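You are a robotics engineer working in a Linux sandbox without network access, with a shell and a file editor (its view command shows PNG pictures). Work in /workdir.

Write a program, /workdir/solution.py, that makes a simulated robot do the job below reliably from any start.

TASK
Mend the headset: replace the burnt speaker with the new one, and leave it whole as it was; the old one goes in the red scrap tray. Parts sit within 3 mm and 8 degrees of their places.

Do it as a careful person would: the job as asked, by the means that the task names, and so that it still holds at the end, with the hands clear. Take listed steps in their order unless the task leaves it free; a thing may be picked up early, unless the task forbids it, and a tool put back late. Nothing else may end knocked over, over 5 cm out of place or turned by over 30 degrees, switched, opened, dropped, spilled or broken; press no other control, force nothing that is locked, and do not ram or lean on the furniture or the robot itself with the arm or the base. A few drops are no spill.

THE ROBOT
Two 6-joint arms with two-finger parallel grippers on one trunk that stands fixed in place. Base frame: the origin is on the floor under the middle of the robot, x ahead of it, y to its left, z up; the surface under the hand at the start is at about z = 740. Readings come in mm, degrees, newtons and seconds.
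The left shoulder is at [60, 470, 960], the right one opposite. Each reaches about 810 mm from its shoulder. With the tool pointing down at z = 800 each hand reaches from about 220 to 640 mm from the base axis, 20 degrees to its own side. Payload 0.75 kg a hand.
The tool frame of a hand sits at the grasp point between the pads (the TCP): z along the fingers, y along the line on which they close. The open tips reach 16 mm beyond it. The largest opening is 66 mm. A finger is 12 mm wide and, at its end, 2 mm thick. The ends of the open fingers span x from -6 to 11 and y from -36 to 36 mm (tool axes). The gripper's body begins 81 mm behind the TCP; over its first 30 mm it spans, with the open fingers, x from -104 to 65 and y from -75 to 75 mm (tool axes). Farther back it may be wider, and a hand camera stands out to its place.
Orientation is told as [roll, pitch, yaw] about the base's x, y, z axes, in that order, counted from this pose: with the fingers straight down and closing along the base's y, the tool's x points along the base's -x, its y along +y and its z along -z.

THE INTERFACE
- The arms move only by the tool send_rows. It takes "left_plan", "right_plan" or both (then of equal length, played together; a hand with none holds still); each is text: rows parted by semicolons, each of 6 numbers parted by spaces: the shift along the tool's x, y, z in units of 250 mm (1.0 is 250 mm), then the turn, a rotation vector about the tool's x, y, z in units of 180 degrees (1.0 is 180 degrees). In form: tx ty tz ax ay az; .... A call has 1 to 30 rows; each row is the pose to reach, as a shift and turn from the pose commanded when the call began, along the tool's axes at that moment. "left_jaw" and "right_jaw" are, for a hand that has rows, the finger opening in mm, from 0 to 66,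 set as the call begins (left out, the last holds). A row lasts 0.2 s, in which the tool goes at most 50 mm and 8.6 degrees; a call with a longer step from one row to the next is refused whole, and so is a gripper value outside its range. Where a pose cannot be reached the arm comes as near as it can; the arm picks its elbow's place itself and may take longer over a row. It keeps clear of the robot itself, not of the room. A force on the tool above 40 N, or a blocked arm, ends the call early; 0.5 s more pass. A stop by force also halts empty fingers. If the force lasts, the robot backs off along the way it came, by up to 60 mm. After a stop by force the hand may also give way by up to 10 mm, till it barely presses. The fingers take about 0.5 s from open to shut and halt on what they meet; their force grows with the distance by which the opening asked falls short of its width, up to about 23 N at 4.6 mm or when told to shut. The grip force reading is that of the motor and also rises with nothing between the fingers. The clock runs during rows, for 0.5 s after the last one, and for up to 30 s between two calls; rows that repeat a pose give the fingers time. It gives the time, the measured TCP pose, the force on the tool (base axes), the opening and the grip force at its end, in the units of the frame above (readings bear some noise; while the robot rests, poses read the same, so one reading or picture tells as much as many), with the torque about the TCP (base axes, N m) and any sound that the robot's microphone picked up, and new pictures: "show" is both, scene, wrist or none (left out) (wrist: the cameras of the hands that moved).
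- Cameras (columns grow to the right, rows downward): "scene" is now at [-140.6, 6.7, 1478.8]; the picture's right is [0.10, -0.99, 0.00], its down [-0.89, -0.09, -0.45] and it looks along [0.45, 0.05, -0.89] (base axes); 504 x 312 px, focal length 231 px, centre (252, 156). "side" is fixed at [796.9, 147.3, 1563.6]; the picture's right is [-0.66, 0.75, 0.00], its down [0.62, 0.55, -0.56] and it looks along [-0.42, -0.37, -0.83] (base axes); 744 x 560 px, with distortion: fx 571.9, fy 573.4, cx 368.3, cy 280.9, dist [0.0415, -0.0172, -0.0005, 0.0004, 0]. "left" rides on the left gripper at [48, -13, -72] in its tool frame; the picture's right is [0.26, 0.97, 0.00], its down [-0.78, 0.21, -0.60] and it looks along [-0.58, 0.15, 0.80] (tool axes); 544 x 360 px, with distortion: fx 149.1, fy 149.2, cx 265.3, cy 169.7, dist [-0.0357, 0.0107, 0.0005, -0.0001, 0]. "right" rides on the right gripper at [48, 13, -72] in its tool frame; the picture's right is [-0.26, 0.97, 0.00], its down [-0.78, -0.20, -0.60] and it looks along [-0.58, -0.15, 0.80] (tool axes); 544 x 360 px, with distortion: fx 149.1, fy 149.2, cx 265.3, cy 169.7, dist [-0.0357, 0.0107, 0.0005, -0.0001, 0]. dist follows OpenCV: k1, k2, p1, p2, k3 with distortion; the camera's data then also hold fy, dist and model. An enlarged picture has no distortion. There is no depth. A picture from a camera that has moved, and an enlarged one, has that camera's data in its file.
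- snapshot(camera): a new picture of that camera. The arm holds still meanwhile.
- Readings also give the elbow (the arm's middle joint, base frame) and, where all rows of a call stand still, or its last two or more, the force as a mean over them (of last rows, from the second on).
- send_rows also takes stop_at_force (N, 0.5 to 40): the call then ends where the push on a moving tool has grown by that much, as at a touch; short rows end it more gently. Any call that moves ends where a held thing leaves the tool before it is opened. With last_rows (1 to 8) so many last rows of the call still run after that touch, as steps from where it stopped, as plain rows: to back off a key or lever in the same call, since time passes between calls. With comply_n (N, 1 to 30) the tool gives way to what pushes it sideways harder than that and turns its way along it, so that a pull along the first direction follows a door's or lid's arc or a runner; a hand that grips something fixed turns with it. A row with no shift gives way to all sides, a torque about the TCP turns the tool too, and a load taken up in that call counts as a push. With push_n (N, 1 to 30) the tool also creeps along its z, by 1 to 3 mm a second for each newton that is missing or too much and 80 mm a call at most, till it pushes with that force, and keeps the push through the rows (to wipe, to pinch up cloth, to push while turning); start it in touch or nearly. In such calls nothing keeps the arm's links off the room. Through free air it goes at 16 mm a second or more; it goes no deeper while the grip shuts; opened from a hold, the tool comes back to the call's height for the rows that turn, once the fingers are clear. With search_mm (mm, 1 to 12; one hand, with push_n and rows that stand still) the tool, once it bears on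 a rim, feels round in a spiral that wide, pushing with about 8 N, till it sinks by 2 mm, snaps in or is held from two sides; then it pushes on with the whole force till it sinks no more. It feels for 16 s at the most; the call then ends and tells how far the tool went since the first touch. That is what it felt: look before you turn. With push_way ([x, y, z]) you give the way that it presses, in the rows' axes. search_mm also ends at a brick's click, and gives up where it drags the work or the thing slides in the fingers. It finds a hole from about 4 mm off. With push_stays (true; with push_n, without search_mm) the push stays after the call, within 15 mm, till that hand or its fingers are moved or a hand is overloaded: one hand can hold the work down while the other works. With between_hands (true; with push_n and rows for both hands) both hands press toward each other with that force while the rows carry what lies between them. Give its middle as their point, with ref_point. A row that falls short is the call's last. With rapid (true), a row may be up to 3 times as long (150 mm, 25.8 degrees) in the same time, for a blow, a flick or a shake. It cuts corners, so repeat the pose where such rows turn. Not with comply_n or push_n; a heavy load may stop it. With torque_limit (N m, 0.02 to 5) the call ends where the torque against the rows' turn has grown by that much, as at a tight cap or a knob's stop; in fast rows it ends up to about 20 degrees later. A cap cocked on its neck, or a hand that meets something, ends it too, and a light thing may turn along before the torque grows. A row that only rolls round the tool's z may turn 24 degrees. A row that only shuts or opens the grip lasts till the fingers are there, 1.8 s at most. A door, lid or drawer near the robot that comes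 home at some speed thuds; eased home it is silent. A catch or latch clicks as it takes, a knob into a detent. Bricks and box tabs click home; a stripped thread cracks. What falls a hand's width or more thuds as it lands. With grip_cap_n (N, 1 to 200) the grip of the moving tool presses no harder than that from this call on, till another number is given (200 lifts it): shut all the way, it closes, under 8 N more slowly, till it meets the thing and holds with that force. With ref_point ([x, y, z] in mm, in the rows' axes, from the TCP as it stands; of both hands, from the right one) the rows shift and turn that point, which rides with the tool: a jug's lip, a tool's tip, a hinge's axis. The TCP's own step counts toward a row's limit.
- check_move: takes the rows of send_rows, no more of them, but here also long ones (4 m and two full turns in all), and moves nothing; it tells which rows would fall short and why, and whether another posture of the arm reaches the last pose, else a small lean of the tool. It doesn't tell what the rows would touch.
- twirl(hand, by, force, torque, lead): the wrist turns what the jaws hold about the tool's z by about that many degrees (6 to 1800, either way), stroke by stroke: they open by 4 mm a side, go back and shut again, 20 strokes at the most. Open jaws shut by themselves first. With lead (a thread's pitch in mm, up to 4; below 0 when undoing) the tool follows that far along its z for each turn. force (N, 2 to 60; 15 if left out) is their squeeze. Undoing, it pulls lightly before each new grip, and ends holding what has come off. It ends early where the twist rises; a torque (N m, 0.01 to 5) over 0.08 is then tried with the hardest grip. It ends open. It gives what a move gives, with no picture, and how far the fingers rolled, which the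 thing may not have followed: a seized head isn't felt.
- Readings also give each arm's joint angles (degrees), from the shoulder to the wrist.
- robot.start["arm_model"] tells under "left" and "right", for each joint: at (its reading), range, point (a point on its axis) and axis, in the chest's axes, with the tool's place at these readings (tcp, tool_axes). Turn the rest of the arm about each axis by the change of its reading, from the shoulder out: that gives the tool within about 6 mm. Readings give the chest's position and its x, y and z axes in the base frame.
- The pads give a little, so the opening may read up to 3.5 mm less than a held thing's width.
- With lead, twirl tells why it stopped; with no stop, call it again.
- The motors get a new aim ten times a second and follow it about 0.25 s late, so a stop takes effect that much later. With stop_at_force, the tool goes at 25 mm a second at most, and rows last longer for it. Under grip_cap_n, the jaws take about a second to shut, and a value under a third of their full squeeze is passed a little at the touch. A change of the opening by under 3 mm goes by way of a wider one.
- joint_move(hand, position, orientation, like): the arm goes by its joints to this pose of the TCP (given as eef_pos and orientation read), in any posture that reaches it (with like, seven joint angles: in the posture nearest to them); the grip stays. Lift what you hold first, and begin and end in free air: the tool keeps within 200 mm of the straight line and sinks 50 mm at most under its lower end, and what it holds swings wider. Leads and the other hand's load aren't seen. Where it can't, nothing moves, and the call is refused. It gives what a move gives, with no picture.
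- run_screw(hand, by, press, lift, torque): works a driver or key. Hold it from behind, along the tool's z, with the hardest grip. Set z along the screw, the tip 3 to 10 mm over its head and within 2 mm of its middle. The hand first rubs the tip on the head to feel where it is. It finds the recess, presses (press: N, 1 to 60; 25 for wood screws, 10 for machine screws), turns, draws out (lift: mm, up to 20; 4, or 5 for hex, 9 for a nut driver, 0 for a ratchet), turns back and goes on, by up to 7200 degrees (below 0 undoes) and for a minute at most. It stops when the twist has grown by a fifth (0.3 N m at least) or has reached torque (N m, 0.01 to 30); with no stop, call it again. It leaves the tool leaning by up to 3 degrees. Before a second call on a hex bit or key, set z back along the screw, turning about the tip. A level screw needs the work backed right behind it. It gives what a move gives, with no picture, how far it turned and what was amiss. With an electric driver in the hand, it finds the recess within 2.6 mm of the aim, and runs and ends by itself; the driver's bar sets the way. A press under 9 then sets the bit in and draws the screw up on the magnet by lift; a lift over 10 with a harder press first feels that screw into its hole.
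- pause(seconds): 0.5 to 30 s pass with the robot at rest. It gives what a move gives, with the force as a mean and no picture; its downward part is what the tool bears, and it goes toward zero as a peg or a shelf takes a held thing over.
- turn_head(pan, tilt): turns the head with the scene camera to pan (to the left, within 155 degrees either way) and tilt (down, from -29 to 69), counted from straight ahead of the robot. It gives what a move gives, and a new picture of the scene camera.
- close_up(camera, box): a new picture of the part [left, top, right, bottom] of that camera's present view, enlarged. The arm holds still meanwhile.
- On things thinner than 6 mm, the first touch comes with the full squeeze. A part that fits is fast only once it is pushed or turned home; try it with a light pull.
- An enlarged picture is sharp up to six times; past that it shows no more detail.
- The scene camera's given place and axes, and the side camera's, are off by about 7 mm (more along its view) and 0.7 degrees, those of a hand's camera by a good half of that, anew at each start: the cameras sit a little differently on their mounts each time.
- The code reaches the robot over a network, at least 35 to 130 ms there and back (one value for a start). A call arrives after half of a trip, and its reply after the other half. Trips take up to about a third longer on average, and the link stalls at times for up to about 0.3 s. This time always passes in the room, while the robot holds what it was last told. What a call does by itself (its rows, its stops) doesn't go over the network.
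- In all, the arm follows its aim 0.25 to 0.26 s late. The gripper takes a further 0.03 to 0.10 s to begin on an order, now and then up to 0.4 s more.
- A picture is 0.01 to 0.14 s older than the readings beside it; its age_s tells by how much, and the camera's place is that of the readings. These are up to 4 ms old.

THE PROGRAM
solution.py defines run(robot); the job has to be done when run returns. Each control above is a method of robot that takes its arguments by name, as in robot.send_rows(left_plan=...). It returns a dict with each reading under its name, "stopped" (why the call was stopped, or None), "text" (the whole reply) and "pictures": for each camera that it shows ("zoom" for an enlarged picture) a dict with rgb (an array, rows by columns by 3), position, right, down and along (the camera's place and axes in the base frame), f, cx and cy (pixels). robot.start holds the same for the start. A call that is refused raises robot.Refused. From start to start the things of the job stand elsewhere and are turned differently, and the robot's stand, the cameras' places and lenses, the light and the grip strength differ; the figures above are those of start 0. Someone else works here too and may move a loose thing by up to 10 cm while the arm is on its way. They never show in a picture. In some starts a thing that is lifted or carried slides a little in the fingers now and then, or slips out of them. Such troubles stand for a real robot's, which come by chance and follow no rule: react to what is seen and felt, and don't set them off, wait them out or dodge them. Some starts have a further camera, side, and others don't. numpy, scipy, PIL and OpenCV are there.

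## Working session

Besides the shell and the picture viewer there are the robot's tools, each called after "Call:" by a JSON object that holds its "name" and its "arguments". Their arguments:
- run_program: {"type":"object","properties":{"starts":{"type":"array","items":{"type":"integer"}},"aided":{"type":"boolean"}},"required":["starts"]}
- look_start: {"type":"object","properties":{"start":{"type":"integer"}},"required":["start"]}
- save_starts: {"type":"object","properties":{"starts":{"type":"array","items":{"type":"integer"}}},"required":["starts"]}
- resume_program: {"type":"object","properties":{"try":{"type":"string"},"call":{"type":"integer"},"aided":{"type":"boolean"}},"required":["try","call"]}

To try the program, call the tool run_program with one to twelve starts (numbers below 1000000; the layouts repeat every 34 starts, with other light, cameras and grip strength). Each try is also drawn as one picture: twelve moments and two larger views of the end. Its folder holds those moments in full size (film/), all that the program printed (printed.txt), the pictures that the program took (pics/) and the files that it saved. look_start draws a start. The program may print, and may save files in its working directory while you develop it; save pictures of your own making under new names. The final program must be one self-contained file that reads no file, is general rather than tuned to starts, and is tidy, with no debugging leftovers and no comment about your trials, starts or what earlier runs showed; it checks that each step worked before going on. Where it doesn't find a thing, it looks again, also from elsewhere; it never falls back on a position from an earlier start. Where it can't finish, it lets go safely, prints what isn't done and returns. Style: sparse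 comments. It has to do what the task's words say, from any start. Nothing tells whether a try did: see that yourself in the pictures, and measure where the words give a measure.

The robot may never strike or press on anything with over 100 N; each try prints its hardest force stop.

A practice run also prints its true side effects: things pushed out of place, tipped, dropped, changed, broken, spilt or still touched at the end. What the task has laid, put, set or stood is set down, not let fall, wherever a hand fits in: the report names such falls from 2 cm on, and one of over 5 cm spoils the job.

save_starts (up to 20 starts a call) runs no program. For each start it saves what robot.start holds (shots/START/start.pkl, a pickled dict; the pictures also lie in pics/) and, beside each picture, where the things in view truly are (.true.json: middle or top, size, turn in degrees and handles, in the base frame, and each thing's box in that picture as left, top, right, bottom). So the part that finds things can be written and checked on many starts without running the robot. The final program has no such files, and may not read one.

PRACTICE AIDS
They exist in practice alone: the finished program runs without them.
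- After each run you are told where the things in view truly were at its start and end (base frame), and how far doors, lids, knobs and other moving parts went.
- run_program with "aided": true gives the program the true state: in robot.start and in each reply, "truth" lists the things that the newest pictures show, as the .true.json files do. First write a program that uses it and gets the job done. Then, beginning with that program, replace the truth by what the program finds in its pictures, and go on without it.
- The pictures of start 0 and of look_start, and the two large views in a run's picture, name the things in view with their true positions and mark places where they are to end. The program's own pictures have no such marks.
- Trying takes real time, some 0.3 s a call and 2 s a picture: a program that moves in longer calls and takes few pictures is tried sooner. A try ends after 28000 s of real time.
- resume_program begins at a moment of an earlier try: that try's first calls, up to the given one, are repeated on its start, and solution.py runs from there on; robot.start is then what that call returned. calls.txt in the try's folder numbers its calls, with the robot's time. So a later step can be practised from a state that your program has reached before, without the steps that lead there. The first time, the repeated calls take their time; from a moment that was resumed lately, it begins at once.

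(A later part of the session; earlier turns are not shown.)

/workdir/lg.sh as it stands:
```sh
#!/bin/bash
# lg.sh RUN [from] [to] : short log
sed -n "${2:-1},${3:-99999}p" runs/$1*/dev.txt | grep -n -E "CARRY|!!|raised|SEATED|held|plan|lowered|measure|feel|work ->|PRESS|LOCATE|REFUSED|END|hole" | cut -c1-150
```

```bash
cd /workdir && cut -c1-170 runs/043_start2/dev.txt | head -90
```

```text
   1.9 l go [300.0 430.0 930.0] miss [1.2 0.0 6.1]  
   3.6 r go [300.0 -430.0 930.0] miss [1.5 -0.2 6.6]  
   4.8 headzoom #0
   4.8   tray [-110.0 -258.0 755.0] 0.95 ['[-111 -252 760]']
   4.8 LOCATE ['new speaker']
   4.8  headzoom #1
   4.8    search [-99 -108 756]0.72 [-95 -109 749]0.69 [-95 -109 752]0.57 [31 -3 781]0.55
   4.8  headzoom #2
   4.8    fit SPEAKER [-99.5 -108.0 755.8] t[-0.5 -1.2] y0.0 d [-0.3 0.0 -0.2] q0.86
   4.8 === CARRY ear pad call 6
   4.8  PICK ['ear pad']
   4.8   plan left cost 0.7 yaw -20 lean 4 turn 0 off [12.3 33.8 2.2] goal [-61.0 102.0 764.0]
  11.9   l go [-58.3 73.8 920.0] miss [-1.9 -0.5 -0.6]  
  13.6   grip 18 -> 17.9
  15.2   grip 40 -> 39.6
  16.8   grip 66 -> 65.8
  16.8   calib True [48.6 -12.6 -94.5]
  16.8   look #3 0.88 jump [-5.6 2.0 3.3]
  19.9   l go [5.3 49.0 860.0] miss [0.2 1.8 -1.1]  
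  19.9   look #4 0.89 jump [0.3 1.4 -0.8]
  21.4   l go [19.4 33.4 816.5] miss [0.6 -0.7 0.9]  
  22.9   grip 32 -> 31.7
  22.9   look #5 0.79 jump [0.3 -0.3 -0.7]
  22.9   zoom #6 call 20
  22.9     fit PAD_ON_CUP [-0.9 -1.0 780.8] t[1.0 -0.1] y0.0 d [-0.9 -1.0 0.8] q0.69
  22.9   measure True [-0.9 -0.8 780.8] t[0.0 0.0] y0.0 TRUE [0 0 780] t0 y-90.0
  22.9   CLOSE_IN
  24.2    l go [15.3 32.8 808.3] miss [0.7 0.6 -1.3]  
  25.0    l glide [-2.8 -0.4 -4.7] miss [-0.4 -0.1 0.7] at [12.8 32.8 802.9]
  25.8    l glide [-1.4 0.2 -5.7] miss [0.5 0.0 1.9] at [11.9 33.1 799.2]
  26.5   l glide [-0.0 -0.0 -3.8] miss [-0.2 0.1 2.2] at [11.8 33.1 797.6]
  26.5   lowered, short 17.6
  26.5   raised Lost 
  28.1  l go [11.8 33.1 835.0] miss [0.3 -0.2 -0.2]  
  29.7  grip 66 -> 65.8
  29.7  look #7 0.89 jump [0.4 -0.1 0.5]
  29.7  PICK ['ear pad']
  29.7   plan left cost 0.7 yaw -20 lean 4 turn 0 off [12.3 33.8 2.2] goal [-61.0 102.0 764.0]
  31.2   l go [18.5 32.6 817.3] miss [-0.7 0.8 -0.8]  
  32.8   grip 32 -> 32.0
  32.8   look #8 0.79 jump [0.3 0.1 -0.3]
  32.8   zoom #9 call 32
  32.8     fit PAD_ON_CUP [-0.8 -1.0 780.9] t[1.1 -0.2] y-0.0 d [0.1 -0.2 0.1] q0.71
  32.8   measure True [-0.8 -0.7 780.9] t[0.0 0.0] y0.0 TRUE [0 0 780] t0 y-90.0
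  32.8   CLOSE_IN
  34.0    l go [15.4 32.8 808.4] miss [0.7 -0.1 1.3]  
  34.8    l glide [-2.8 0.2 -7.3] miss [0.2 1.2 -0.7] at [13.4 34.2 801.7]
  35.6    l glide [-1.9 -1.1 -4.3] miss [0.5 -1.2 3.4] at [12.0 31.9 800.8]
  36.4    l go [18.6 32.6 817.4] miss [-0.2 0.3 -0.7]  
  37.2    l go [15.4 32.8 808.4] miss [0.8 0.4 -0.7]  
  38.0    l glide [-2.9 -0.3 -5.3] miss [-1.1 0.6 -1.4] at [12.2 33.6 801.0]
  38.8    l glide [-0.7 -0.5 -3.6] miss [1.1 -0.4 3.4] at [12.6 32.7 800.8]
  39.5   l glide [-0.0 -0.0 -3.4] miss [-0.0 -1.2 2.1] at [12.6 31.5 799.5]
  40.3   l glide [-0.0 -0.0 -3.4] miss [0.9 -0.9 3.2] at [13.5 30.6 799.3]
  40.3   lowered, short 19.1
  40.3   raised Lost 
  41.9  l go [13.5 30.6 835.0] miss [0.4 0.4 -0.4]  
  43.5  grip 66 -> 65.9
  43.5  look #10 0.88 jump [0.3 -0.2 0.4]
  43.5  PICK ['ear pad']
  43.5   plan left cost 0.7 yaw -20 lean 4 turn 0 off [12.3 33.8 2.2] goal [-61.0 102.0 764.0]
  45.0   l go [18.6 32.6 817.4] miss [-1.0 0.8 -1.1]  
  46.5   grip 32 -> 31.6
  46.5   look #11 0.83 jump [0.3 -0.1 -0.4]
  46.5   zoom #12 call 49
  46.5     fit PAD_ON_CUP [-0.9 -0.8 781.0] t[1.1 -0.2] y0.0 d [-0.1 -0.0 0.1] q0.77
  46.5   measure True [-0.8 -0.5 781.0] t[0.0 0.0] y0.0 TRUE [0 0 780] t0 y-90.0
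  46.5   CLOSE_IN
  47.8    l go [15.3 33.1 808.5] miss [-0.1 -0.1 -0.5]  
  48.5    l glide [-2.0 0.2 -5.5] miss [1.1 0.4 1.2] at [14.4 33.6 803.7]
  49.3    l glide [-2.9 -0.3 -6.2] miss [-0.3 -0.5 0.2] at [11.2 32.8 797.7]
  50.1   l glide [-0.0 -0.0 -3.5] miss [-0.1 -0.4 2.5] at [11.0 32.3 796.6]
  50.1   lowered, short 16.4
  50.1   raised Lost 
  51.7  l go [11.0 32.3 835.0] miss [0.0 0.5 -0.7]  
  53.2  grip 66 -> 65.8
  53.2  look #13 0.90 jump [0.0 -0.4 0.4]
  53.2  PICK ['ear pad']
  53.2   plan left cost 0.7 yaw -20 lean 4 turn 0 off [12.3 33.8 2.2] goal [-61.0 102.0 764.0]
  54.6   l go [18.5 32.9 817.5] miss [-0.9 0.6 -0.8]  
  56.1   grip 32 -> 31.6
  56.1   look #14 0.81 jump [0.0 0.0 -0.3]
  56.1   zoom #15 call 61
  56.1     fit PAD_ON_CUP [-0.9 -0.9 781.0] t[1.1 -0.3] y0.0 d [-0.0 -0.4 0.0] q0.78
  56.1   measure True [-0.8 -0.7 781.0] t[0.0 0.0] y0.0 TRUE [0 0 780] t0 y-90.0
  56.1   CLOSE_IN
  57.4    l go [15.4 32.9 808.5] miss [1.2 0.0 0.5]  
  58.2    l glide [-3.3 0.1 -6.5] miss [-0.9 0.1 -0.7] at [12.4 33.1 801.8]
  59.0    l glide [-0.9 0.0 -4.3] miss [0.0 0.7 0.9] at [11.5 33.9 798.4]
  59.7   l glide [-0.0 -0.0 -3.6] miss [0.9 -1.1 3.7] at [12.4 32.8 798.4]
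```

```bash
cd /workdir && ./lg.sh 043_start5 | head -230; sed -n 318,338p src/f_job.py
```

```text
5:   5.6 LOCATE ['new speaker']
13:   5.6 === CARRY ear pad call 6
15:   5.6   plan left cost 0.7 yaw -20 lean 4 turn 0 off [12.3 33.8 2.2] goal [-61.0 102.0 764.0]
29:  24.9   measure True [-1.3 -0.5 781.9] t[0.0 0.0] y0.0 TRUE [0 0 780] t0 y-90.0
35:  29.2   lowered, short 19.4
36:  29.2   raised Lost 
41:  32.7   plan left cost 0.7 yaw -20 lean 4 turn 0 off [12.3 33.8 2.2] goal [-61.0 102.0 764.0]
47:  36.1   measure True [-1.0 -0.7 781.7] t[0.0 0.0] y0.0 TRUE [0 0 780] t0 y-90.0
57:  43.9   lowered, short 1.2
65:  52.5    !! stopped (left hand): the held thing left the tool; the commanded pose is now the measured one 
67:  52.5    raised Lost 
68:  52.5   raised Lost 
74:  57.7   plan left cost 0.7 yaw -20 lean 4 turn 0 off [12.3 33.8 2.2] goal [-61.0 102.0 764.0]
80:  61.8   measure True [-1.2 -0.4 782.0] t[0.0 0.0] y0.0 TRUE [0 0 780] t0 y-91.0
90:  69.6   lowered, short 0.6
104:  82.7    !!  heard: pop
107:  83.6   work -> True
115:  87.9   held [0.3 -35.4 1.3] [-60.5 102.7 782.7] t[1.9 2.1] y-0.1 TRUE [-59 103 781] t3 y-92.0
121:  93.0   lowered, short 8.6
128:  97.4   measure True [-62.0 102.2 766.4] t[0.4 -0.3] y0.0 TRUE [-61 102 764] t0 y-92.0
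129:  97.4 === CARRY dust screen call 94
131:  97.4   plan left cost 1.8 yaw -70 lean 8 turn 0 off [0.0 0.0 -1.3] goal [39.0 102.0 754.5]
140: 103.2   measure True [0.1 -0.0 780.2] t[1.7 0.5] y0.2 TRUE [0 1 779] t1 y-91.0
147: 108.2   lowered, short 8.5
148: 108.2   raised Lost 
153: 111.5   plan left cost 1.9 yaw -70 lean 10 turn 0 off [-0.0 0.0 -1.1] goal [39.0 102.0 754.5]
159: 113.1   measure True [0.1 0.0 780.4] t[1.7 0.5] y-0.2 TRUE [0 1 779] t1 y-91.0
167: 119.0   lowered, short 0.8
174: 125.8    !!  heard: pop
177: 126.8   work -> True
186: 131.6   held [-0.1 0.1 0.2] [39.3 101.0 771.9] t[0.2 0.2] y0.1 TRUE [39 102 770] t0 y-90.0
192: 136.5   lowered, short 8.4
198: 140.9   measure True [38.4 103.7 756.5] t[0.4 0.3] y0.2 TRUE [39 104 755] t0 y-91.0
199: 140.9 === CARRY pin call 142
201: 140.9   plan left cost 5.7 yaw -120 lean 19 turn 70 off [0.8 1.2 3.7] goal [134.4 96.3 762.8]
209: 152.6   measure True [24.1 22.8 773.6] t[0.9 0.3] y-0.5 TRUE [24 24 772] t1 y-90.0
216: 155.0    measure True [24.2 22.9 773.6] t[0.9 0.2] y-0.5 TRUE [24 24 772] t1 y-90.0
222: 157.1    measure True [24.1 23.0 773.4] t[1.0 0.3] y-0.5 TRUE [24 24 772] t1 y-90.0
224: 158.2   lowered, short 10.6
225: 158.2   raised Lost 
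230: 160.8   plan left cost 5.5 yaw -120 lean 19 turn 70 off [0.8 1.2 3.7] goal [134.4 96.3 762.8]
237: 165.4   measure True [24.2 22.8 773.5] t[0.9 0.3] y-0.5 TRUE [24 24 772] t1 y-90.0
243: 166.9    measure True [24.0 22.7 773.8] t[0.9 0.3] y-0.6 TRUE [24 24 772] t1 y-90.0
249: 168.9    measure True [24.1 22.7 773.6] t[0.9 0.2] y-0.6 TRUE [24 24 772] t1 y-90.0
255: 171.0    measure True [23.9 22.4 773.6] t[0.9 0.2] y-0.7 TRUE [24 24 772] t1 y-90.0
261: 173.0    measure True [23.8 22.5 773.2] t[0.9 0.3] y-0.6 TRUE [24 24 772] t1 y-90.0
263: 174.1   lowered, short 9.7
264: 174.1   raised Lost 
269: 177.8   plan left cost 5.5 yaw -120 lean 19 turn 70 off [0.8 1.2 3.7] goal [134.4 96.3 762.8]
276: 182.4   measure True [24.0 22.8 773.5] t[0.9 0.3] y-0.5 TRUE [24 24 772] t1 y-90.0
282: 184.0    measure True [23.6 22.7 773.5] t[0.9 0.3] y-0.5 TRUE [24 24 772] t1 y-90.0
288: 186.0    measure True [24.0 22.6 773.5] t[0.9 0.3] y-0.6 TRUE [24 24 772] t1 y-90.0
294: 188.1    measure True [23.9 22.9 773.2] t[0.9 0.3] y-0.6 TRUE [24 24 772] t1 y-90.0
300: 190.1    measure True [24.0 22.7 773.3] t[0.9 0.3] y-0.6 TRUE [24 24 772] t1 y-90.0
304: 193.1   lowered, short 0.5
316: 204.4    !!  heard: pop
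319: 205.3   work -> True
328: 209.7   held [-0.4 -0.1 4.0] [140.2 97.8 797.9] t[0.8 0.7] y69.7 TRUE [142 97 793] t0 y-19.0
334: 211.3    held [-0.5 0.0 4.0] [136.1 98.9 788.5] t[0.1 -0.1] y69.7 TRUE [137 98 784] t1 y-19.0
340: 213.4    held [-0.5 -0.0 3.9] [133.7 99.0 781.4] t[-0.5 -0.7] y69.9 TRUE [135 98 776] t1 y-19.0
343: 214.6   lowered, short 15.4
354: 222.5   work -> True
357: 222.5   held [-1.3 0.0 4.2] [134.0 97.6 767.1] t[-6.1 -5.9] y70.0 TRUE [134 97 763] t0 y-19.0
364: 227.2  hole filled True
365: 227.2  measure True [132.9 98.2 766.9] t[0.3 0.2] y0.2 TRUE [134 97 762] t0 y-19.0
366: 227.2 === CARRY pin call 234
368: 227.2   plan left cost 1.7 yaw -50 lean 23 turn 10 off [0.0 -0.1 3.7] goal [133.1 58.2 766.6]
378: 233.5   measure True [-24.0 24.2 772.9] t[0.9 0.2] y-0.4 TRUE [-23 25 772] t1 y-90.0
385: 235.9    measure True [-23.8 24.2 772.7] t[0.8 0.1] y-0.3 TRUE [-23 25 772] t1 y-90.0
391: 238.0    measure True [-23.7 24.3 772.9] t[0.6 0.1] y-0.3 TRUE [-23 25 772] t1 y-90.0
395: 240.9   lowered, short -0.8
408: 252.9    !!  heard: pop
411: 253.8   work -> True
420: 257.9   held [0.9 -0.1 3.3] [138.5 62.5 801.3] t[5.4 6.7] y9.4 TRUE [140 62 797] t7 y-74.0
427: 260.6    held [0.9 0.0 3.3] [136.5 57.8 789.5] t[0.5 -0.3] y9.5 TRUE [138 56 785] t1 y-74.0
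433: 262.7    held [0.4 -0.1 1.5] [133.6 59.6 779.0] t[2.7 1.7] y9.6 TRUE [135 58 773] t1 y-74.0
439: 265.0    held [0.8 -0.0 3.3] [137.9 58.6 787.2] t[-2.4 -2.5] y9.6 TRUE [139 57 783] t4 y-74.0
445: 267.2    held [0.9 0.0 3.3] [136.6 59.6 786.2] t[1.0 -0.2] y9.7 TRUE [138 58 782] t1 y-73.0
451: 269.3    held [0.9 -0.0 3.2] [132.3 58.5 776.1] t[0.7 -0.2] y9.7 TRUE [133 57 772] t1 y-73.0
457: 271.6    held [0.9 -0.0 3.3] [137.9 58.4 789.8] t[0.6 -0.6] y9.7 TRUE [139 57 785] t1 y-73.0
463: 273.6    held [0.8 -0.0 3.3] [133.4 57.4 778.1] t[0.2 -0.7] y9.7 TRUE [134 56 774] t1 y-73.0
470: 278.4   lowered, short 2.1
476: 282.0   work -> False
479: 282.0   held [1.1 0.1 3.1] [133.4 58.5 767.2] t[2.4 1.1] y10.1 TRUE [134 57 763] t2 y-72.0
486: 285.8  hole filled True
487: 285.8  measure True [133.6 57.9 766.1] t[0.4 -0.4] y0.4 TRUE [134 57 762] t0 y-73.0
488: 285.8 === CARRY pin call 304
490: 285.8   plan left cost 6.6 yaw -120 lean 11 turn 60 off [-1.5 -2.6 3.7] goal [132.7 177.9 767.0]
500: 292.8   measure True [-22.9 -22.5 773.0] t[0.9 -0.2] y-0.7 TRUE [-23 -22 771] t1 y-91.0
507: 295.4    measure True [-23.1 -22.6 772.8] t[0.9 -0.2] y-0.7 TRUE [-23 -22 771] t1 y-91.0
513: 297.6    measure True [-23.3 -22.5 772.9] t[1.1 -0.1] y-0.8 TRUE [-23 -22 771] t1 y-91.0
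515: 298.8   lowered, short 8.3
516: 298.8   raised Lost 
521: 302.5   plan left cost 7.6 yaw 20 lean 20 turn -20 off [-1.4 -0.6 3.7] goal [132.7 177.9 767.0]
530: 310.9   measure True [-24.5 -23.8 772.7] t[0.9 -0.3] y-0.7 TRUE [-23 -22 771] t1 y-91.0
537: 313.4    measure True [-24.9 -23.5 771.4] t[0.9 -0.4] y-0.8 TRUE [-23 -22 771] t1 y-91.0
543: 315.6    measure True [-24.7 -23.7 772.7] t[0.8 -0.5] y-0.7 TRUE [-23 -22 771] t1 y-91.0
547: 318.5   lowered, short 2.1
560: 330.6    !!  heard: pop
563: 331.5   work -> True
573: 337.4   held [-0.4 0.0 5.2] [139.1 179.3 801.8] t[0.1 0.6] y-20.6 TRUE [142 181 797] t0 y-112.0
580: 340.1    held [-0.4 0.0 5.2] [135.4 175.5 791.3] t[0.7 -0.8] y-20.3 TRUE [138 178 786] t1 y-111.0
586: 342.4    held [-0.4 -0.0 5.2] [131.2 176.1 778.2] t[0.6 -0.7] y-20.3 TRUE [134 178 774] t1 y-111.0
593: 347.2   lowered, short 1.6
596: 347.2   held [-1.2 0.1 5.4] [132.1 175.2 767.2] t[1.6 -8.2] y-20.3 TRUE [134 177 763] t1 y-112.0
603: 352.0  hole filled True
604: 352.0  measure True [131.4 175.2 767.0] t[-0.0 -0.1] y0.1 TRUE [134 177 762] t0 y-112.0
605: 352.0 === CARRY pin call 375
607: 352.0   plan left cost 3.4 yaw -50 lean 16 turn 0 off [1.9 -2.4 3.7] goal [131.4 135.2 767.0]
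617: 358.5   measure True [21.0 -22.2 774.0] t[1.1 -0.1] y-0.8 TRUE [24 -22 771] t1 y-91.0
624: 360.9    measure True [20.6 -22.3 773.7] t[1.1 -0.1] y-0.9 TRUE [24 -22 771] t1 y-91.0
630: 363.0    measure True [21.1 -22.0 773.4] t[1.1 -0.0] y-0.8 TRUE [24 -22 771] t1 y-91.0
634: 365.9   lowered, short -0.3
651: 381.6    !!  heard: pop
654: 382.6   work -> True
663: 387.5   held [3.4 -0.1 0.9] [137.4 139.0 799.1] t[8.1 6.4] y-0.9 TRUE [140 139 794] t10 y-81.0
670: 390.1    held [3.4 -0.1 0.8] [137.1 137.9 790.1] t[0.1 0.6] y-0.8 TRUE [140 138 786] t0 y-81.0
676: 392.2    held [3.4 -0.1 0.8] [132.0 136.4 778.2] t[0.2 0.9] y-0.8 TRUE [135 137 774] t1 y-80.0
682: 394.4    held [3.4 -0.1 0.8] [136.2 138.0 789.8] t[-0.1 0.2] y-0.7 TRUE [139 138 786] t1 y-80.0
688: 396.4    held [3.4 -0.1 0.8] [131.5 136.9 778.6] t[0.1 0.6] y-0.8 TRUE [134 137 774] t1 y-81.0
695: 401.1   lowered, short 2.4
701: 404.6   work -> False
704: 404.6   held [2.1 0.1 1.4] [132.8 135.6 767.3] t[-9.7 -8.6] y-0.5 TRUE [134 137 763] t1 y-80.0
711: 409.3  hole filled True
712: 409.3  measure True [131.8 136.7 766.6] t[0.1 0.2] y0.1 TRUE [134 137 762] t0 y-80.0
713: 409.3 === CARRY plate call 442
715: 409.3   plan left cost 1.1 yaw -50 lean 7 turn 0 off [-0.0 -0.0 0.5] goal [-1.0 192.0 757.0]
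724: 415.4   measure True [0.6 1.3 776.9] t[0.6 0.3] y-1.2 TRUE [1 2 775] t0 y-91.0
732: 421.2   lowered, short 8.0
733: 421.2   raised Lost 
738: 424.8   plan left cost 1.0 yaw -50 lean 7 turn 0 off [0.0 -0.0 0.5] goal [-1.0 192.0 757.0]
744: 427.6   measure True [0.6 1.4 776.9] t[0.5 0.2] y-1.2 TRUE [1 2 775] t0 y-91.0
752: 433.5   lowered, short 1.2
765: 444.0   held [-0.5 0.0 0.1] [-1.7 193.1 774.0] t[-0.1 -0.3] y-1.3 TRUE [0 192 775] t1 y-91.0
772: 450.8   lowered, short 5.9
778: 455.6   measure True [-0.4 193.1 757.0] t[0.5 0.3] y-0.9 TRUE [2 192 757] t0 y-91.0
779: 455.6 === CARRY gasket call 491
781: 455.6   plan left cost 0.6 yaw -50 lean 7 turn 0 off [-0.0 0.0 -1.0] goal [-81.0 222.0 754.5]
790: 461.4   measure True [-0.2 1.8 778.0] t[0.3 -0.8] y-0.7 TRUE [1 2 776] t0 y-93.0
797: 466.6   lowered, short 11.1
798: 466.6   raised Lost 
803: 470.1   plan left cost 0.6 yaw -40 lean 8 turn 0 off [0.0 0.0 -1.0] goal [-81.0 222.0 754.5]
810: 473.1   measure True [-0.5 1.5 777.9] t[-0.2 -0.1] y-1.2 TRUE [1 2 776] t0 y-93.0
818: 479.3   lowered, short -0.0
832: 490.2   held [-2.9 0.0 -2.6] [-79.4 221.8 774.1] t[-1.2 -0.5] y-0.9 TRUE [-79 221 773] t1 y-91.0
838: 496.0   lowered, short 8.4
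844: 500.3   measure True [-80.7 222.2 756.7] t[0.0 -0.9] y-0.7 TRUE [-80 222 754] t0 y-91.0
845: 500.3 === CARRY burnt speaker call 537
847: 500.3   plan right cost 1.9 yaw 50 lean 20 turn 0 off [-0.0 0.0 2.4] goal [66.0 -262.0 762.0]
865: 517.6   measure True [-0.5 0.3 772.8] t[-0.3 -0.2] y-1.3 TRUE [1 2 770] t0 y-89.0
876: 527.2   lowered, short 0.3
892: 539.7   held [-0.5 0.1 3.3] [65.4 -257.8 780.2] t[1.6 -1.5] y-1.2 TRUE [66 -257 779] t2 y-92.0
898: 544.7   lowered, short 8.3
904: 548.9   measure True [65.8 -257.2 765.1] t[-0.0 -0.7] y-1.2 TRUE [66 -255 762] t0 y-92.0
905: 548.9 === CARRY new speaker call 586
907: 548.9   plan right cost 4.4 yaw -80 lean 3 turn 130 off [0.1 -0.7 2.3] goal [-1.0 -0.4 773.4]
920: 556.9   measure True [-31.2 -331.3 748.9] t[10.6 2.0] y-0.4 TRUE [-30 -330 749] t14 y56.0
929: 564.3   lowered, short 0.4
941: 575.0   held [3.1 0.2 0.4] [-2.8 5.5 798.8] t[-2.4 4.0] y130.4 TRUE [-1 7 797] t5 y-174.0
948: 578.4    held [3.3 0.2 0.2] [-1.1 3.1 792.2] t[-0.7 0.2] y130.4 TRUE [0 5 791] t1 y-173.0
954: 580.6    held [3.2 0.2 0.2] [-0.9 0.1 781.0] t[-0.7 0.1] y130.5 TRUE [0 2 780] t1 y-173.0
960: 584.5   lowered, short 1.1
963: 584.5   held [3.3 0.4 0.8] [-0.2 0.5 770.9] t[-0.8 1.8] y130.9 TRUE [1 2 770] t1 y-169.0
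971: 589.1  SEATED True [0.1 -0.0 771.8] t[1.2 -1.3] y-1.7 TRUE [1 2 770] t0 y-169.0 cup [-0.6 -1.1 771.0] t[0.3 -0.1] y-1.3
972: 589.1 === CARRY gasket call 627
974: 589.1   plan left cost 2.0 yaw -60 lean 8 turn -1 off [0.0 0.0 -1.0] goal [-0.6 -1.1 778.0]
984: 598.2   measure True [-81.2 222.7 756.3] t[-0.4 -0.6] y-0.7 TRUE [-80 222 754] t0 y-91.0
993: 605.1   lowered, short -0.6
1005: 614.4   held [-1.9 0.0 -1.9] [5.8 -4.3 802.4] t[0.0 -0.2] y-1.0 TRUE [6 -4 801] t1 y-91.0
1013: 617.2    held [-1.9 -0.0 -2.0] [3.7 2.1 795.9] t[1.6 -0.6] y-1.2 TRUE [4 3 795] t2 y-91.0
1020: 619.5    held [-1.5 -0.2 -2.7] [-0.0 1.8 789.3] t[2.3 -0.4] y-1.2 TRUE [1 3 787] t2 y-91.0
1024: 621.8   lowered, short 10.3
1029: 624.4   work -> True
1032: 624.4   held [-1.6 -0.2 -3.0] [0.7 1.5 777.4] t[-0.6 -1.1] y-1.3 TRUE [1 2 776] t1 y-91.0
1040: 629.1  SEATED True [0.3 1.5 777.9] t[-0.7 -0.6] y-1.0 TRUE [1 2 775] t0 y-91.0 cup [-0.3 1.7 772.1] t[0.6 -0.3] y-1.2
1041: 629.1 === CARRY plate call 668
1043: 629.1   plan left cost 1.3 yaw -30 lean 8 turn -0 off [0.0 -0.0 0.5] goal [-0.4 1.7 778.1]
1052: 635.7   measure True [0.4 190.6 758.8] t[0.2 0.1] y-0.7 TRUE [2 192 757] t0 y-91.0
1061: 644.4   lowered, short -0.8
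1072: 653.3   held [0.3 -0.1 -0.6] [7.2 0.2 807.8] t[0.6 -0.6] y-1.0 TRUE [9 2 807] t1 y-91.0
1079: 656.0    held [0.2 -0.0 -0.6] [0.9 0.7 797.8] t[0.3 2.2] y-1.7 TRUE [2 2 797] t2 y-92.0
1085: 658.3    held [0.2 -0.0 -0.6] [0.1 -0.1 792.7] t[0.2 2.1] y-1.7 TRUE [1 2 792] t2 y-92.0
1091: 660.6    held [0.2 -0.0 -0.6] [1.7 0.5 799.8] t[0.1 2.1] y-1.7 TRUE [3 2 799] t2 y-92.0
1097: 662.9    held [0.2 0.0 -0.6] [-0.5 -1.4 794.9] t[-0.3 1.7] y-1.7 TRUE [0 0 794] t2 y-92.0
1103: 665.3    held [0.2 -0.0 -0.6] [1.8 -0.6 800.6] t[-0.1 2.2] y-1.7 TRUE [3 1 800] t2 y-92.0
1109: 667.5    held [0.2 -0.0 -0.6] [-0.8 0.8 791.4] t[-0.1 2.3] y-1.7 TRUE [0 2 791] t2 y-92.0
1114: 670.6   lowered, short 9.1
1121: 675.1   work -> True
1124: 675.1   held [0.1 -0.0 -0.9] [-0.4 1.4 777.5] t[-1.5 -0.3] y-1.5 TRUE [0 3 776] t2 y-91.0
1132: 680.3  SEATED True [-0.1 0.9 776.3] t[0.5 0.1] y-1.3 TRUE [1 2 775] t0 y-91.0 cup [-1.1 -0.5 770.7] t[0.6 1.9] y-2.0
1133: 680.3 === CARRY pin call 723
1135: 680.3   plan left cost 9.1 yaw -60 lean 20 turn -70 off [-0.7 1.3 3.7] goal [22.8 21.6 772.6]
1144: 689.5   hole filled True
1145: 689.5   measure True [132.7 96.7 766.4] t[-0.1 0.2] y-0.1 TRUE [134 97 762] t0 y-19.0
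1151: 691.9    hole filled True
1152: 691.9    measure True [132.0 96.7 765.6] t[-0.1 0.3] y-0.1 TRUE [134 97 762] t0 y-19.0
1157: 693.9    hole filled True
1158: 693.9    measure True [132.7 96.6 765.6] t[-0.2 0.4] y-0.0 TRUE [134 97 762] t0 y-19.0
1162: 696.8   lowered, short -0.7
1173: 705.6   held [-2.1 -0.1 4.5] [27.4 21.7 801.8] t[-18.4 16.4] y-69.3 TRUE [26 22 803] t2 y-104.0
1180: 708.7    held [-2.1 -0.5 -1.1] [29.5 24.0 801.3] t[14.0 -12.4] y-69.9 TRUE [28 23 796] t23 y-102.0
1186: 711.2    held [-2.1 -0.5 -1.0] [29.9 23.6 796.0] t[0.9 -0.6] y-69.8 TRUE [28 22 792] t5 y-104.0
1192: 713.3    held [-2.1 -0.5 -1.0] [25.5 23.2 786.6] t[0.6 -0.6] y-69.7 TRUE [23 22 782] t5 y-104.0
1198: 715.5    held [-2.1 -0.6 -1.1] [30.2 23.8 796.8] t[0.9 -0.6] y-69.8 TRUE [28 22 792] t4 y-104.0
1204: 717.6    held [-1.4 -0.6 -1.5] [27.3 25.9 785.1] t[7.3 -4.0] y-69.7 TRUE [25 24 780] t5 y-104.0
1210: 719.9    held [-2.1 -0.0 4.5] [27.6 21.7 789.7] t[-21.4 17.8] y-69.3 TRUE [27 22 791] t3 y-104.0
1216: 722.0    held [-2.1 -0.1 4.5] [27.5 28.3 783.6] t[-20.8 17.9] y-69.3 TRUE [26 28 784] t4 y-104.0
1219: 723.3   lowered, short 9.6
1226: 727.7   work -> False
1229: 727.7   held [-2.1 -0.0 4.2] [28.2 27.7 780.0] t[-21.0 18.1] y-69.1 TRUE [27 28 781] t4 y-104.0
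1241: 736.0    raised Lost 
1242: 736.0   raised Lost 
1246: 741.4  LOCATE ['pin']
1277: 749.6   plan left cost 5.8 yaw -32 lean 28 turn -90 off [-1.9 0.8 3.4] goal [25.9 23.0 773.2]
1287: 760.6   measure True [6.7 -5.8 788.2] t[-1.4 -11.9] y-68.9 TRUE [16 1 785] t90 y33.0
1295: 764.1    measure True [10.0 -6.7 783.5] t[-2.4 -14.5] y-68.9 TRUE [16 1 785] t90 y33.0
1302: 766.7    measure True [11.0 -7.1 782.6] t[-2.3 -16.1] y-68.9 TRUE [16 1 785] t90 y33.0
1309: 769.2    measure True [14.3 -8.1 780.0] t[-1.3 -15.8] y-69.0 TRUE [16 1 785] t90 y33.0
1316: 771.6    measure True [11.9 -7.5 781.3] t[-2.8 -17.2] y-68.9 TRUE [16 1 785] t90 y33.0
1323: 774.1    measure True [14.2 -8.0 780.4] t[-1.6 -21.7] y-69.1 TRUE [16 1 785] t90 y33.0
1330: 776.7    measure True [13.2 -7.8 780.7] t[-2.4 -21.3] y-69.0 TRUE [16 1 785] t90 y33.0
1337: 779.0    measure True [16.0 -9.8 778.2] t[-5.4 -9.0] y-69.0 TRUE [16 1 785] t90 y33.0
1342: 783.1   lowered, short 4.3
1343: 783.1   raised Lost 
1346: 786.9  LOCATE ['pin']
1353: 786.9   plan left cost 8.1 yaw -10 lean 19 turn 40 off [2.2 -0.3 4.2] goal [25.9 23.0 773.2]
1361: 794.1   measure True [7.9 -7.3 785.8] t[-2.5 0.8] y-69.0 TRUE [16 1 785] t90 y33.0
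1362: 794.1   plan left cost 5.0 yaw -80 lean 22 turn -40 off [-0.2 1.6 3.6] goal [25.9 23.0 773.2]
1370: 798.9   measure True [15.9 -1.1 786.9] t[-6.1 7.4] y-69.0 TRUE [16 1 785] t90 y33.0
1371: 798.9   plan left cost 6.2 yaw -87 lean 26 turn -30 off [0.5 1.9 3.5] goal [25.9 23.0 773.2]

    def plan(self, part, goal):
        blocks = self.blocks(part)
        return choose(self.hands, part, goal, *(efforts(self.hands, part, pose, blocks) for pose in (part.pose, goal)))

    def measure(self, hand, part, doubt=WIDE):
        """Fit the part where it should be, in a close picture."""
        if part.where == 'rack':
            view = hand.zoom(part.rim(margin=26))
            return self.see_rack(view, doubt) and self.hole_filled(view, part)
        if part.where != 'cup':
            return self.identify(part, hand.zoom(part.rim(margin=12)), part.pose)
        view = hand.zoom(part.rim(margin=26 if part in self.pins else max(48 - part.radius, 12)))
        if part is self.pad:
            pose, share = fit(PAD_ON_CUP, view, part.pose, doubt * (1, 1, 1, 1, 1, .1))
            if share > .45:
                self.set_cup(Pose(shifted(pose, -part.seat).p, self.cup.R))
            return share > .45
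        seen = self.see_cup(view, doubt)
        if part is self.plate:
            return seen
```

```bash
cd /workdir && cat mv.py; python3 mv.py 043_start2 22 60
```

```text
from dev import *
def moves(run):
    out=[]
    for fn in sorted(glob.glob('/workdir/runs/%s*/moves.pkl'%run)):
        f=open(fn,'rb')
        while True:
            try: d=pickle.load(f); d['run']=fn.split('/')[-2]; out.append(d)
            except EOFError: break
    return out
if __name__=='__main__':
    M=moves(sys.argv[1]); a,b=float(sys.argv[2]),float(sys.argv[3])
    for m in M:
        if a<=m['t']<=b: print('%6.1f %s %.1f'%(m['t'],m['side'][0],m['t']-m['t0']),'dc',F(m['c']-m['c0'],2),'dq',F(m['q']-m['q0'],2),'off',F(m['q']-m['c'],2),'miss',F(m['q']-m['go'][0],2),m['go'][1])
  24.2 l 1.3 dc [0.36 -2.19 2.87 0.06 -1.99 0.45] dq [0.27 -0.28 2.13 -0.06 -1.79 0.43] off [-0.20 2.42 -0.11 -0.01 0.27 -0.11] miss [-0.08 0.22 -0.16 -0.01 0.06 -0.04] None
  25.0 l 0.8 dc [0.25 -0.05 1.03 -0.06 -0.95 0.33] dq [0.25 -0.14 1.07 0.05 -0.96 0.29] off [-0.20 2.33 -0.06 0.10 0.26 -0.15] miss [0.25 -0.14 1.07 0.05 -0.96 0.29] glide
  25.8 l 0.8 dc [0.10 0.14 0.86 -0.04 -0.99 0.18] dq [0.04 0.00 0.75 0.01 -0.88 0.18] off [-0.26 2.19 -0.17 0.15 0.38 -0.15] miss [0.04 0.00 0.75 0.01 -0.88 0.18] glide
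  26.5 l 0.7 dc [0.00 0.28 0.24 -0.02 -0.51 0.04] dq [-0.01 -0.02 0.38 0.03 -0.49 0.00] off [-0.27 1.89 -0.03 0.20 0.40 -0.19] miss [-0.01 -0.02 0.38 0.03 -0.49 0.00] glide
  27.3 l 0.8 dc [-0.26 -0.16 -0.74 0.20 0.49 -0.29] dq [0.01 -0.09 -0.09 0.00 0.18 -0.01] off [-0.01 1.96 0.62 0.00 0.09 0.10] miss [0.01 2.60 2.22 -0.06 -4.82 0.17] None
  28.1 l 0.8 dc [-0.00 -2.87 -2.39 0.06 5.03 -0.20] dq [-0.00 -2.46 -2.45 0.00 4.96 0.00] off [-0.01 2.38 0.56 -0.05 0.02 0.30] miss [0.01 0.14 -0.23 -0.05 0.14 0.17] None
  31.2 l 1.5 dc [-0.56 4.44 -1.33 -0.12 -1.39 -0.42] dq [-0.53 2.69 -0.91 0.19 -0.91 -0.42] off [0.04 0.37 0.95 0.20 0.28 0.05] miss [-0.07 -0.02 0.19 0.20 0.04 -0.07] None
  34.0 l 1.2 dc [0.48 -1.89 2.47 -0.18 -1.77 0.45] dq [0.24 -0.03 1.32 -0.16 -1.15 0.32] off [-0.20 2.42 -0.57 0.15 0.82 -0.11] miss [-0.06 0.17 -0.59 0.03 0.57 -0.02] None
  34.8 l 0.8 dc [0.22 0.00 1.44 -0.07 -1.42 0.33] dq [0.20 -0.08 1.76 -0.29 -1.66 0.32] off [-0.21 2.33 -0.25 -0.08 0.59 -0.12] miss [0.20 -0.08 1.76 -0.29 -1.66 0.32] glide
  35.6 l 0.8 dc [0.23 0.21 0.46 -0.05 -0.65 0.30] dq [0.26 -0.03 0.27 0.01 -0.57 0.28] off [-0.19 2.09 -0.44 -0.02 0.67 -0.14] miss [0.26 -0.03 0.27 0.01 -0.57 0.28] glide
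  36.4 l 0.8 dc [-0.91 -0.30 -4.22 0.39 4.05 -1.13] dq [-0.61 -0.08 -3.02 0.20 3.36 -0.98] off [0.12 2.30 0.75 -0.22 -0.02 0.01] miss [0.03 0.05 0.05 -0.10 0.00 -0.10] None
  37.2 l 0.8 dc [0.47 1.01 2.39 -0.16 -2.05 0.52] dq [0.14 0.10 1.60 -0.01 -1.83 0.25] off [-0.21 1.39 -0.04 -0.07 0.20 -0.26] miss [-0.06 0.07 0.01 -0.07 -0.12 -0.15] None
  38.0 l 0.8 dc [0.26 -0.04 1.11 -0.06 -1.06 0.34] dq [0.26 -0.01 1.36 0.04 -1.15 0.32] off [-0.20 1.42 0.20 0.03 0.11 -0.28] miss [0.26 -0.01 1.36 0.04 -1.15 0.32] glide
  38.8 l 0.8 dc [0.09 0.24 0.25 -0.02 -0.49 0.13] dq [0.02 -0.08 0.20 0.02 -0.47 0.12] off [-0.27 1.09 0.15 0.08 0.13 -0.29] miss [0.02 -0.08 0.20 0.02 -0.47 0.12] glide
  39.5 l 0.7 dc [0.00 0.26 0.19 -0.01 -0.45 0.04] dq [0.07 0.00 0.28 0.02 -0.63 0.08] off [-0.21 0.84 0.24 0.11 -0.05 -0.24] miss [0.07 0.00 0.28 0.02 -0.63 0.08] glide
  40.3 l 0.8 dc [0.00 0.26 0.18 -0.01 -0.45 0.04] dq [0.02 0.05 -0.04 -0.06 -0.32 0.05] off [-0.20 0.62 0.01 0.06 0.07 -0.23] miss [0.02 0.05 -0.04 -0.06 -0.32 0.05] glide
  41.1 l 0.8 dc [-0.17 -1.44 -0.63 0.06 0.08 -0.28] dq [-0.01 0.01 -0.01 -0.04 0.13 0.01] off [-0.04 2.08 0.63 -0.04 0.13 0.06] miss [-0.01 2.55 2.25 -0.11 -4.66 0.19] None
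  41.9 l 0.8 dc [-0.00 -2.73 -2.33 0.06 4.83 -0.20] dq [0.01 -2.45 -2.36 -0.03 4.78 -0.09] off [-0.03 2.35 0.60 -0.14 0.08 0.17] miss [-0.00 0.10 -0.12 -0.14 0.12 0.10] None
  45.0 l 1.5 dc [-0.64 4.34 -1.23 0.15 -0.70 -0.46] dq [-0.54 2.47 -0.79 0.26 -0.59 -0.53] off [0.10 0.35 1.02 -0.06 0.24 0.12] miss [0.00 -0.05 0.32 0.06 -0.08 0.05] None
  47.8 l 1.3 dc [0.49 -1.91 2.52 -0.17 -1.80 0.43] dq [0.27 -0.05 1.66 -0.08 -1.34 0.40] off [-0.13 2.46 -0.30 0.01 0.58 0.08] miss [0.01 0.20 -0.29 -0.00 0.27 0.20] None
  48.5 l 0.7 dc [0.15 0.00 1.08 -0.05 -1.07 0.23] dq [-0.01 -0.19 1.22 0.08 -1.31 -0.17] off [-0.29 2.27 -0.16 0.13 0.33 -0.32] miss [-0.01 -0.19 1.22 0.08 -1.31 -0.17] glide
  49.3 l 0.8 dc [0.26 0.04 1.16 -0.07 -1.18 0.36] dq [0.30 0.01 1.20 -0.01 -1.33 0.27] off [-0.25 2.24 -0.12 0.19 0.19 -0.40] miss [0.30 0.01 1.20 -0.01 -1.33 0.27] glide
  50.1 l 0.8 dc [0.00 0.25 0.21 -0.01 -0.47 0.04] dq [0.04 -0.05 0.32 -0.02 -0.48 0.07] off [-0.20 1.93 -0.02 0.19 0.17 -0.37] miss [0.04 -0.05 0.32 -0.02 -0.48 0.07] glide
  50.9 l 0.8 dc [-0.18 -0.14 -0.64 0.18 0.12 -0.46] dq [-0.02 -0.02 -0.14 0.06 0.25 -0.06] off [-0.05 2.05 0.48 0.07 0.30 0.03] miss [-0.02 2.75 2.22 -0.01 -4.88 0.13] None
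  51.7 l 0.8 dc [-0.00 -2.96 -2.44 0.07 5.17 -0.21] dq [0.01 -2.74 -2.10 -0.05 4.81 0.03] off [-0.04 2.27 0.82 -0.04 -0.06 0.27] miss [-0.02 0.01 0.12 -0.05 -0.07 0.16] None
  54.6 l 1.4 dc [-0.74 4.67 -1.81 -0.09 -0.85 -0.45] dq [-0.61 2.83 -1.46 0.07 -0.61 -0.06] off [0.10 0.37 0.93 0.08 0.36 0.25] miss [0.00 -0.03 0.21 0.07 0.02 0.14] None
  57.4 l 1.3 dc [0.50 -1.85 2.39 -0.04 -1.75 0.37] dq [0.17 -0.01 1.35 -0.04 -1.47 -0.01] off [-0.25 2.38 -0.35 0.04 0.51 -0.15] miss [-0.10 0.13 -0.34 0.03 0.17 -0.16] None
  58.2 l 0.8 dc [0.26 -0.12 1.51 -0.07 -1.37 0.38] dq [0.30 -0.09 1.61 0.00 -1.43 0.19] off [-0.21 2.41 -0.25 0.12 0.46 -0.33] miss [0.30 -0.09 1.61 0.00 -1.43 0.19] glide
  59.0 l 0.8 dc [0.07 0.16 0.55 -0.03 -0.70 0.13] dq [-0.02 -0.04 0.77 0.08 -0.77 -0.00] off [-0.30 2.22 -0.03 0.22 0.39 -0.46] miss [-0.02 -0.04 0.77 0.08 -0.77 -0.00] glide
  59.7 l 0.7 dc [0.00 0.26 0.23 -0.02 -0.49 0.04] dq [-0.01 0.01 -0.03 0.03 -0.34 0.08] off [-0.31 1.97 -0.29 0.27 0.53 -0.42] miss [-0.01 0.01 -0.03 0.03 -0.34 0.08] glide
```

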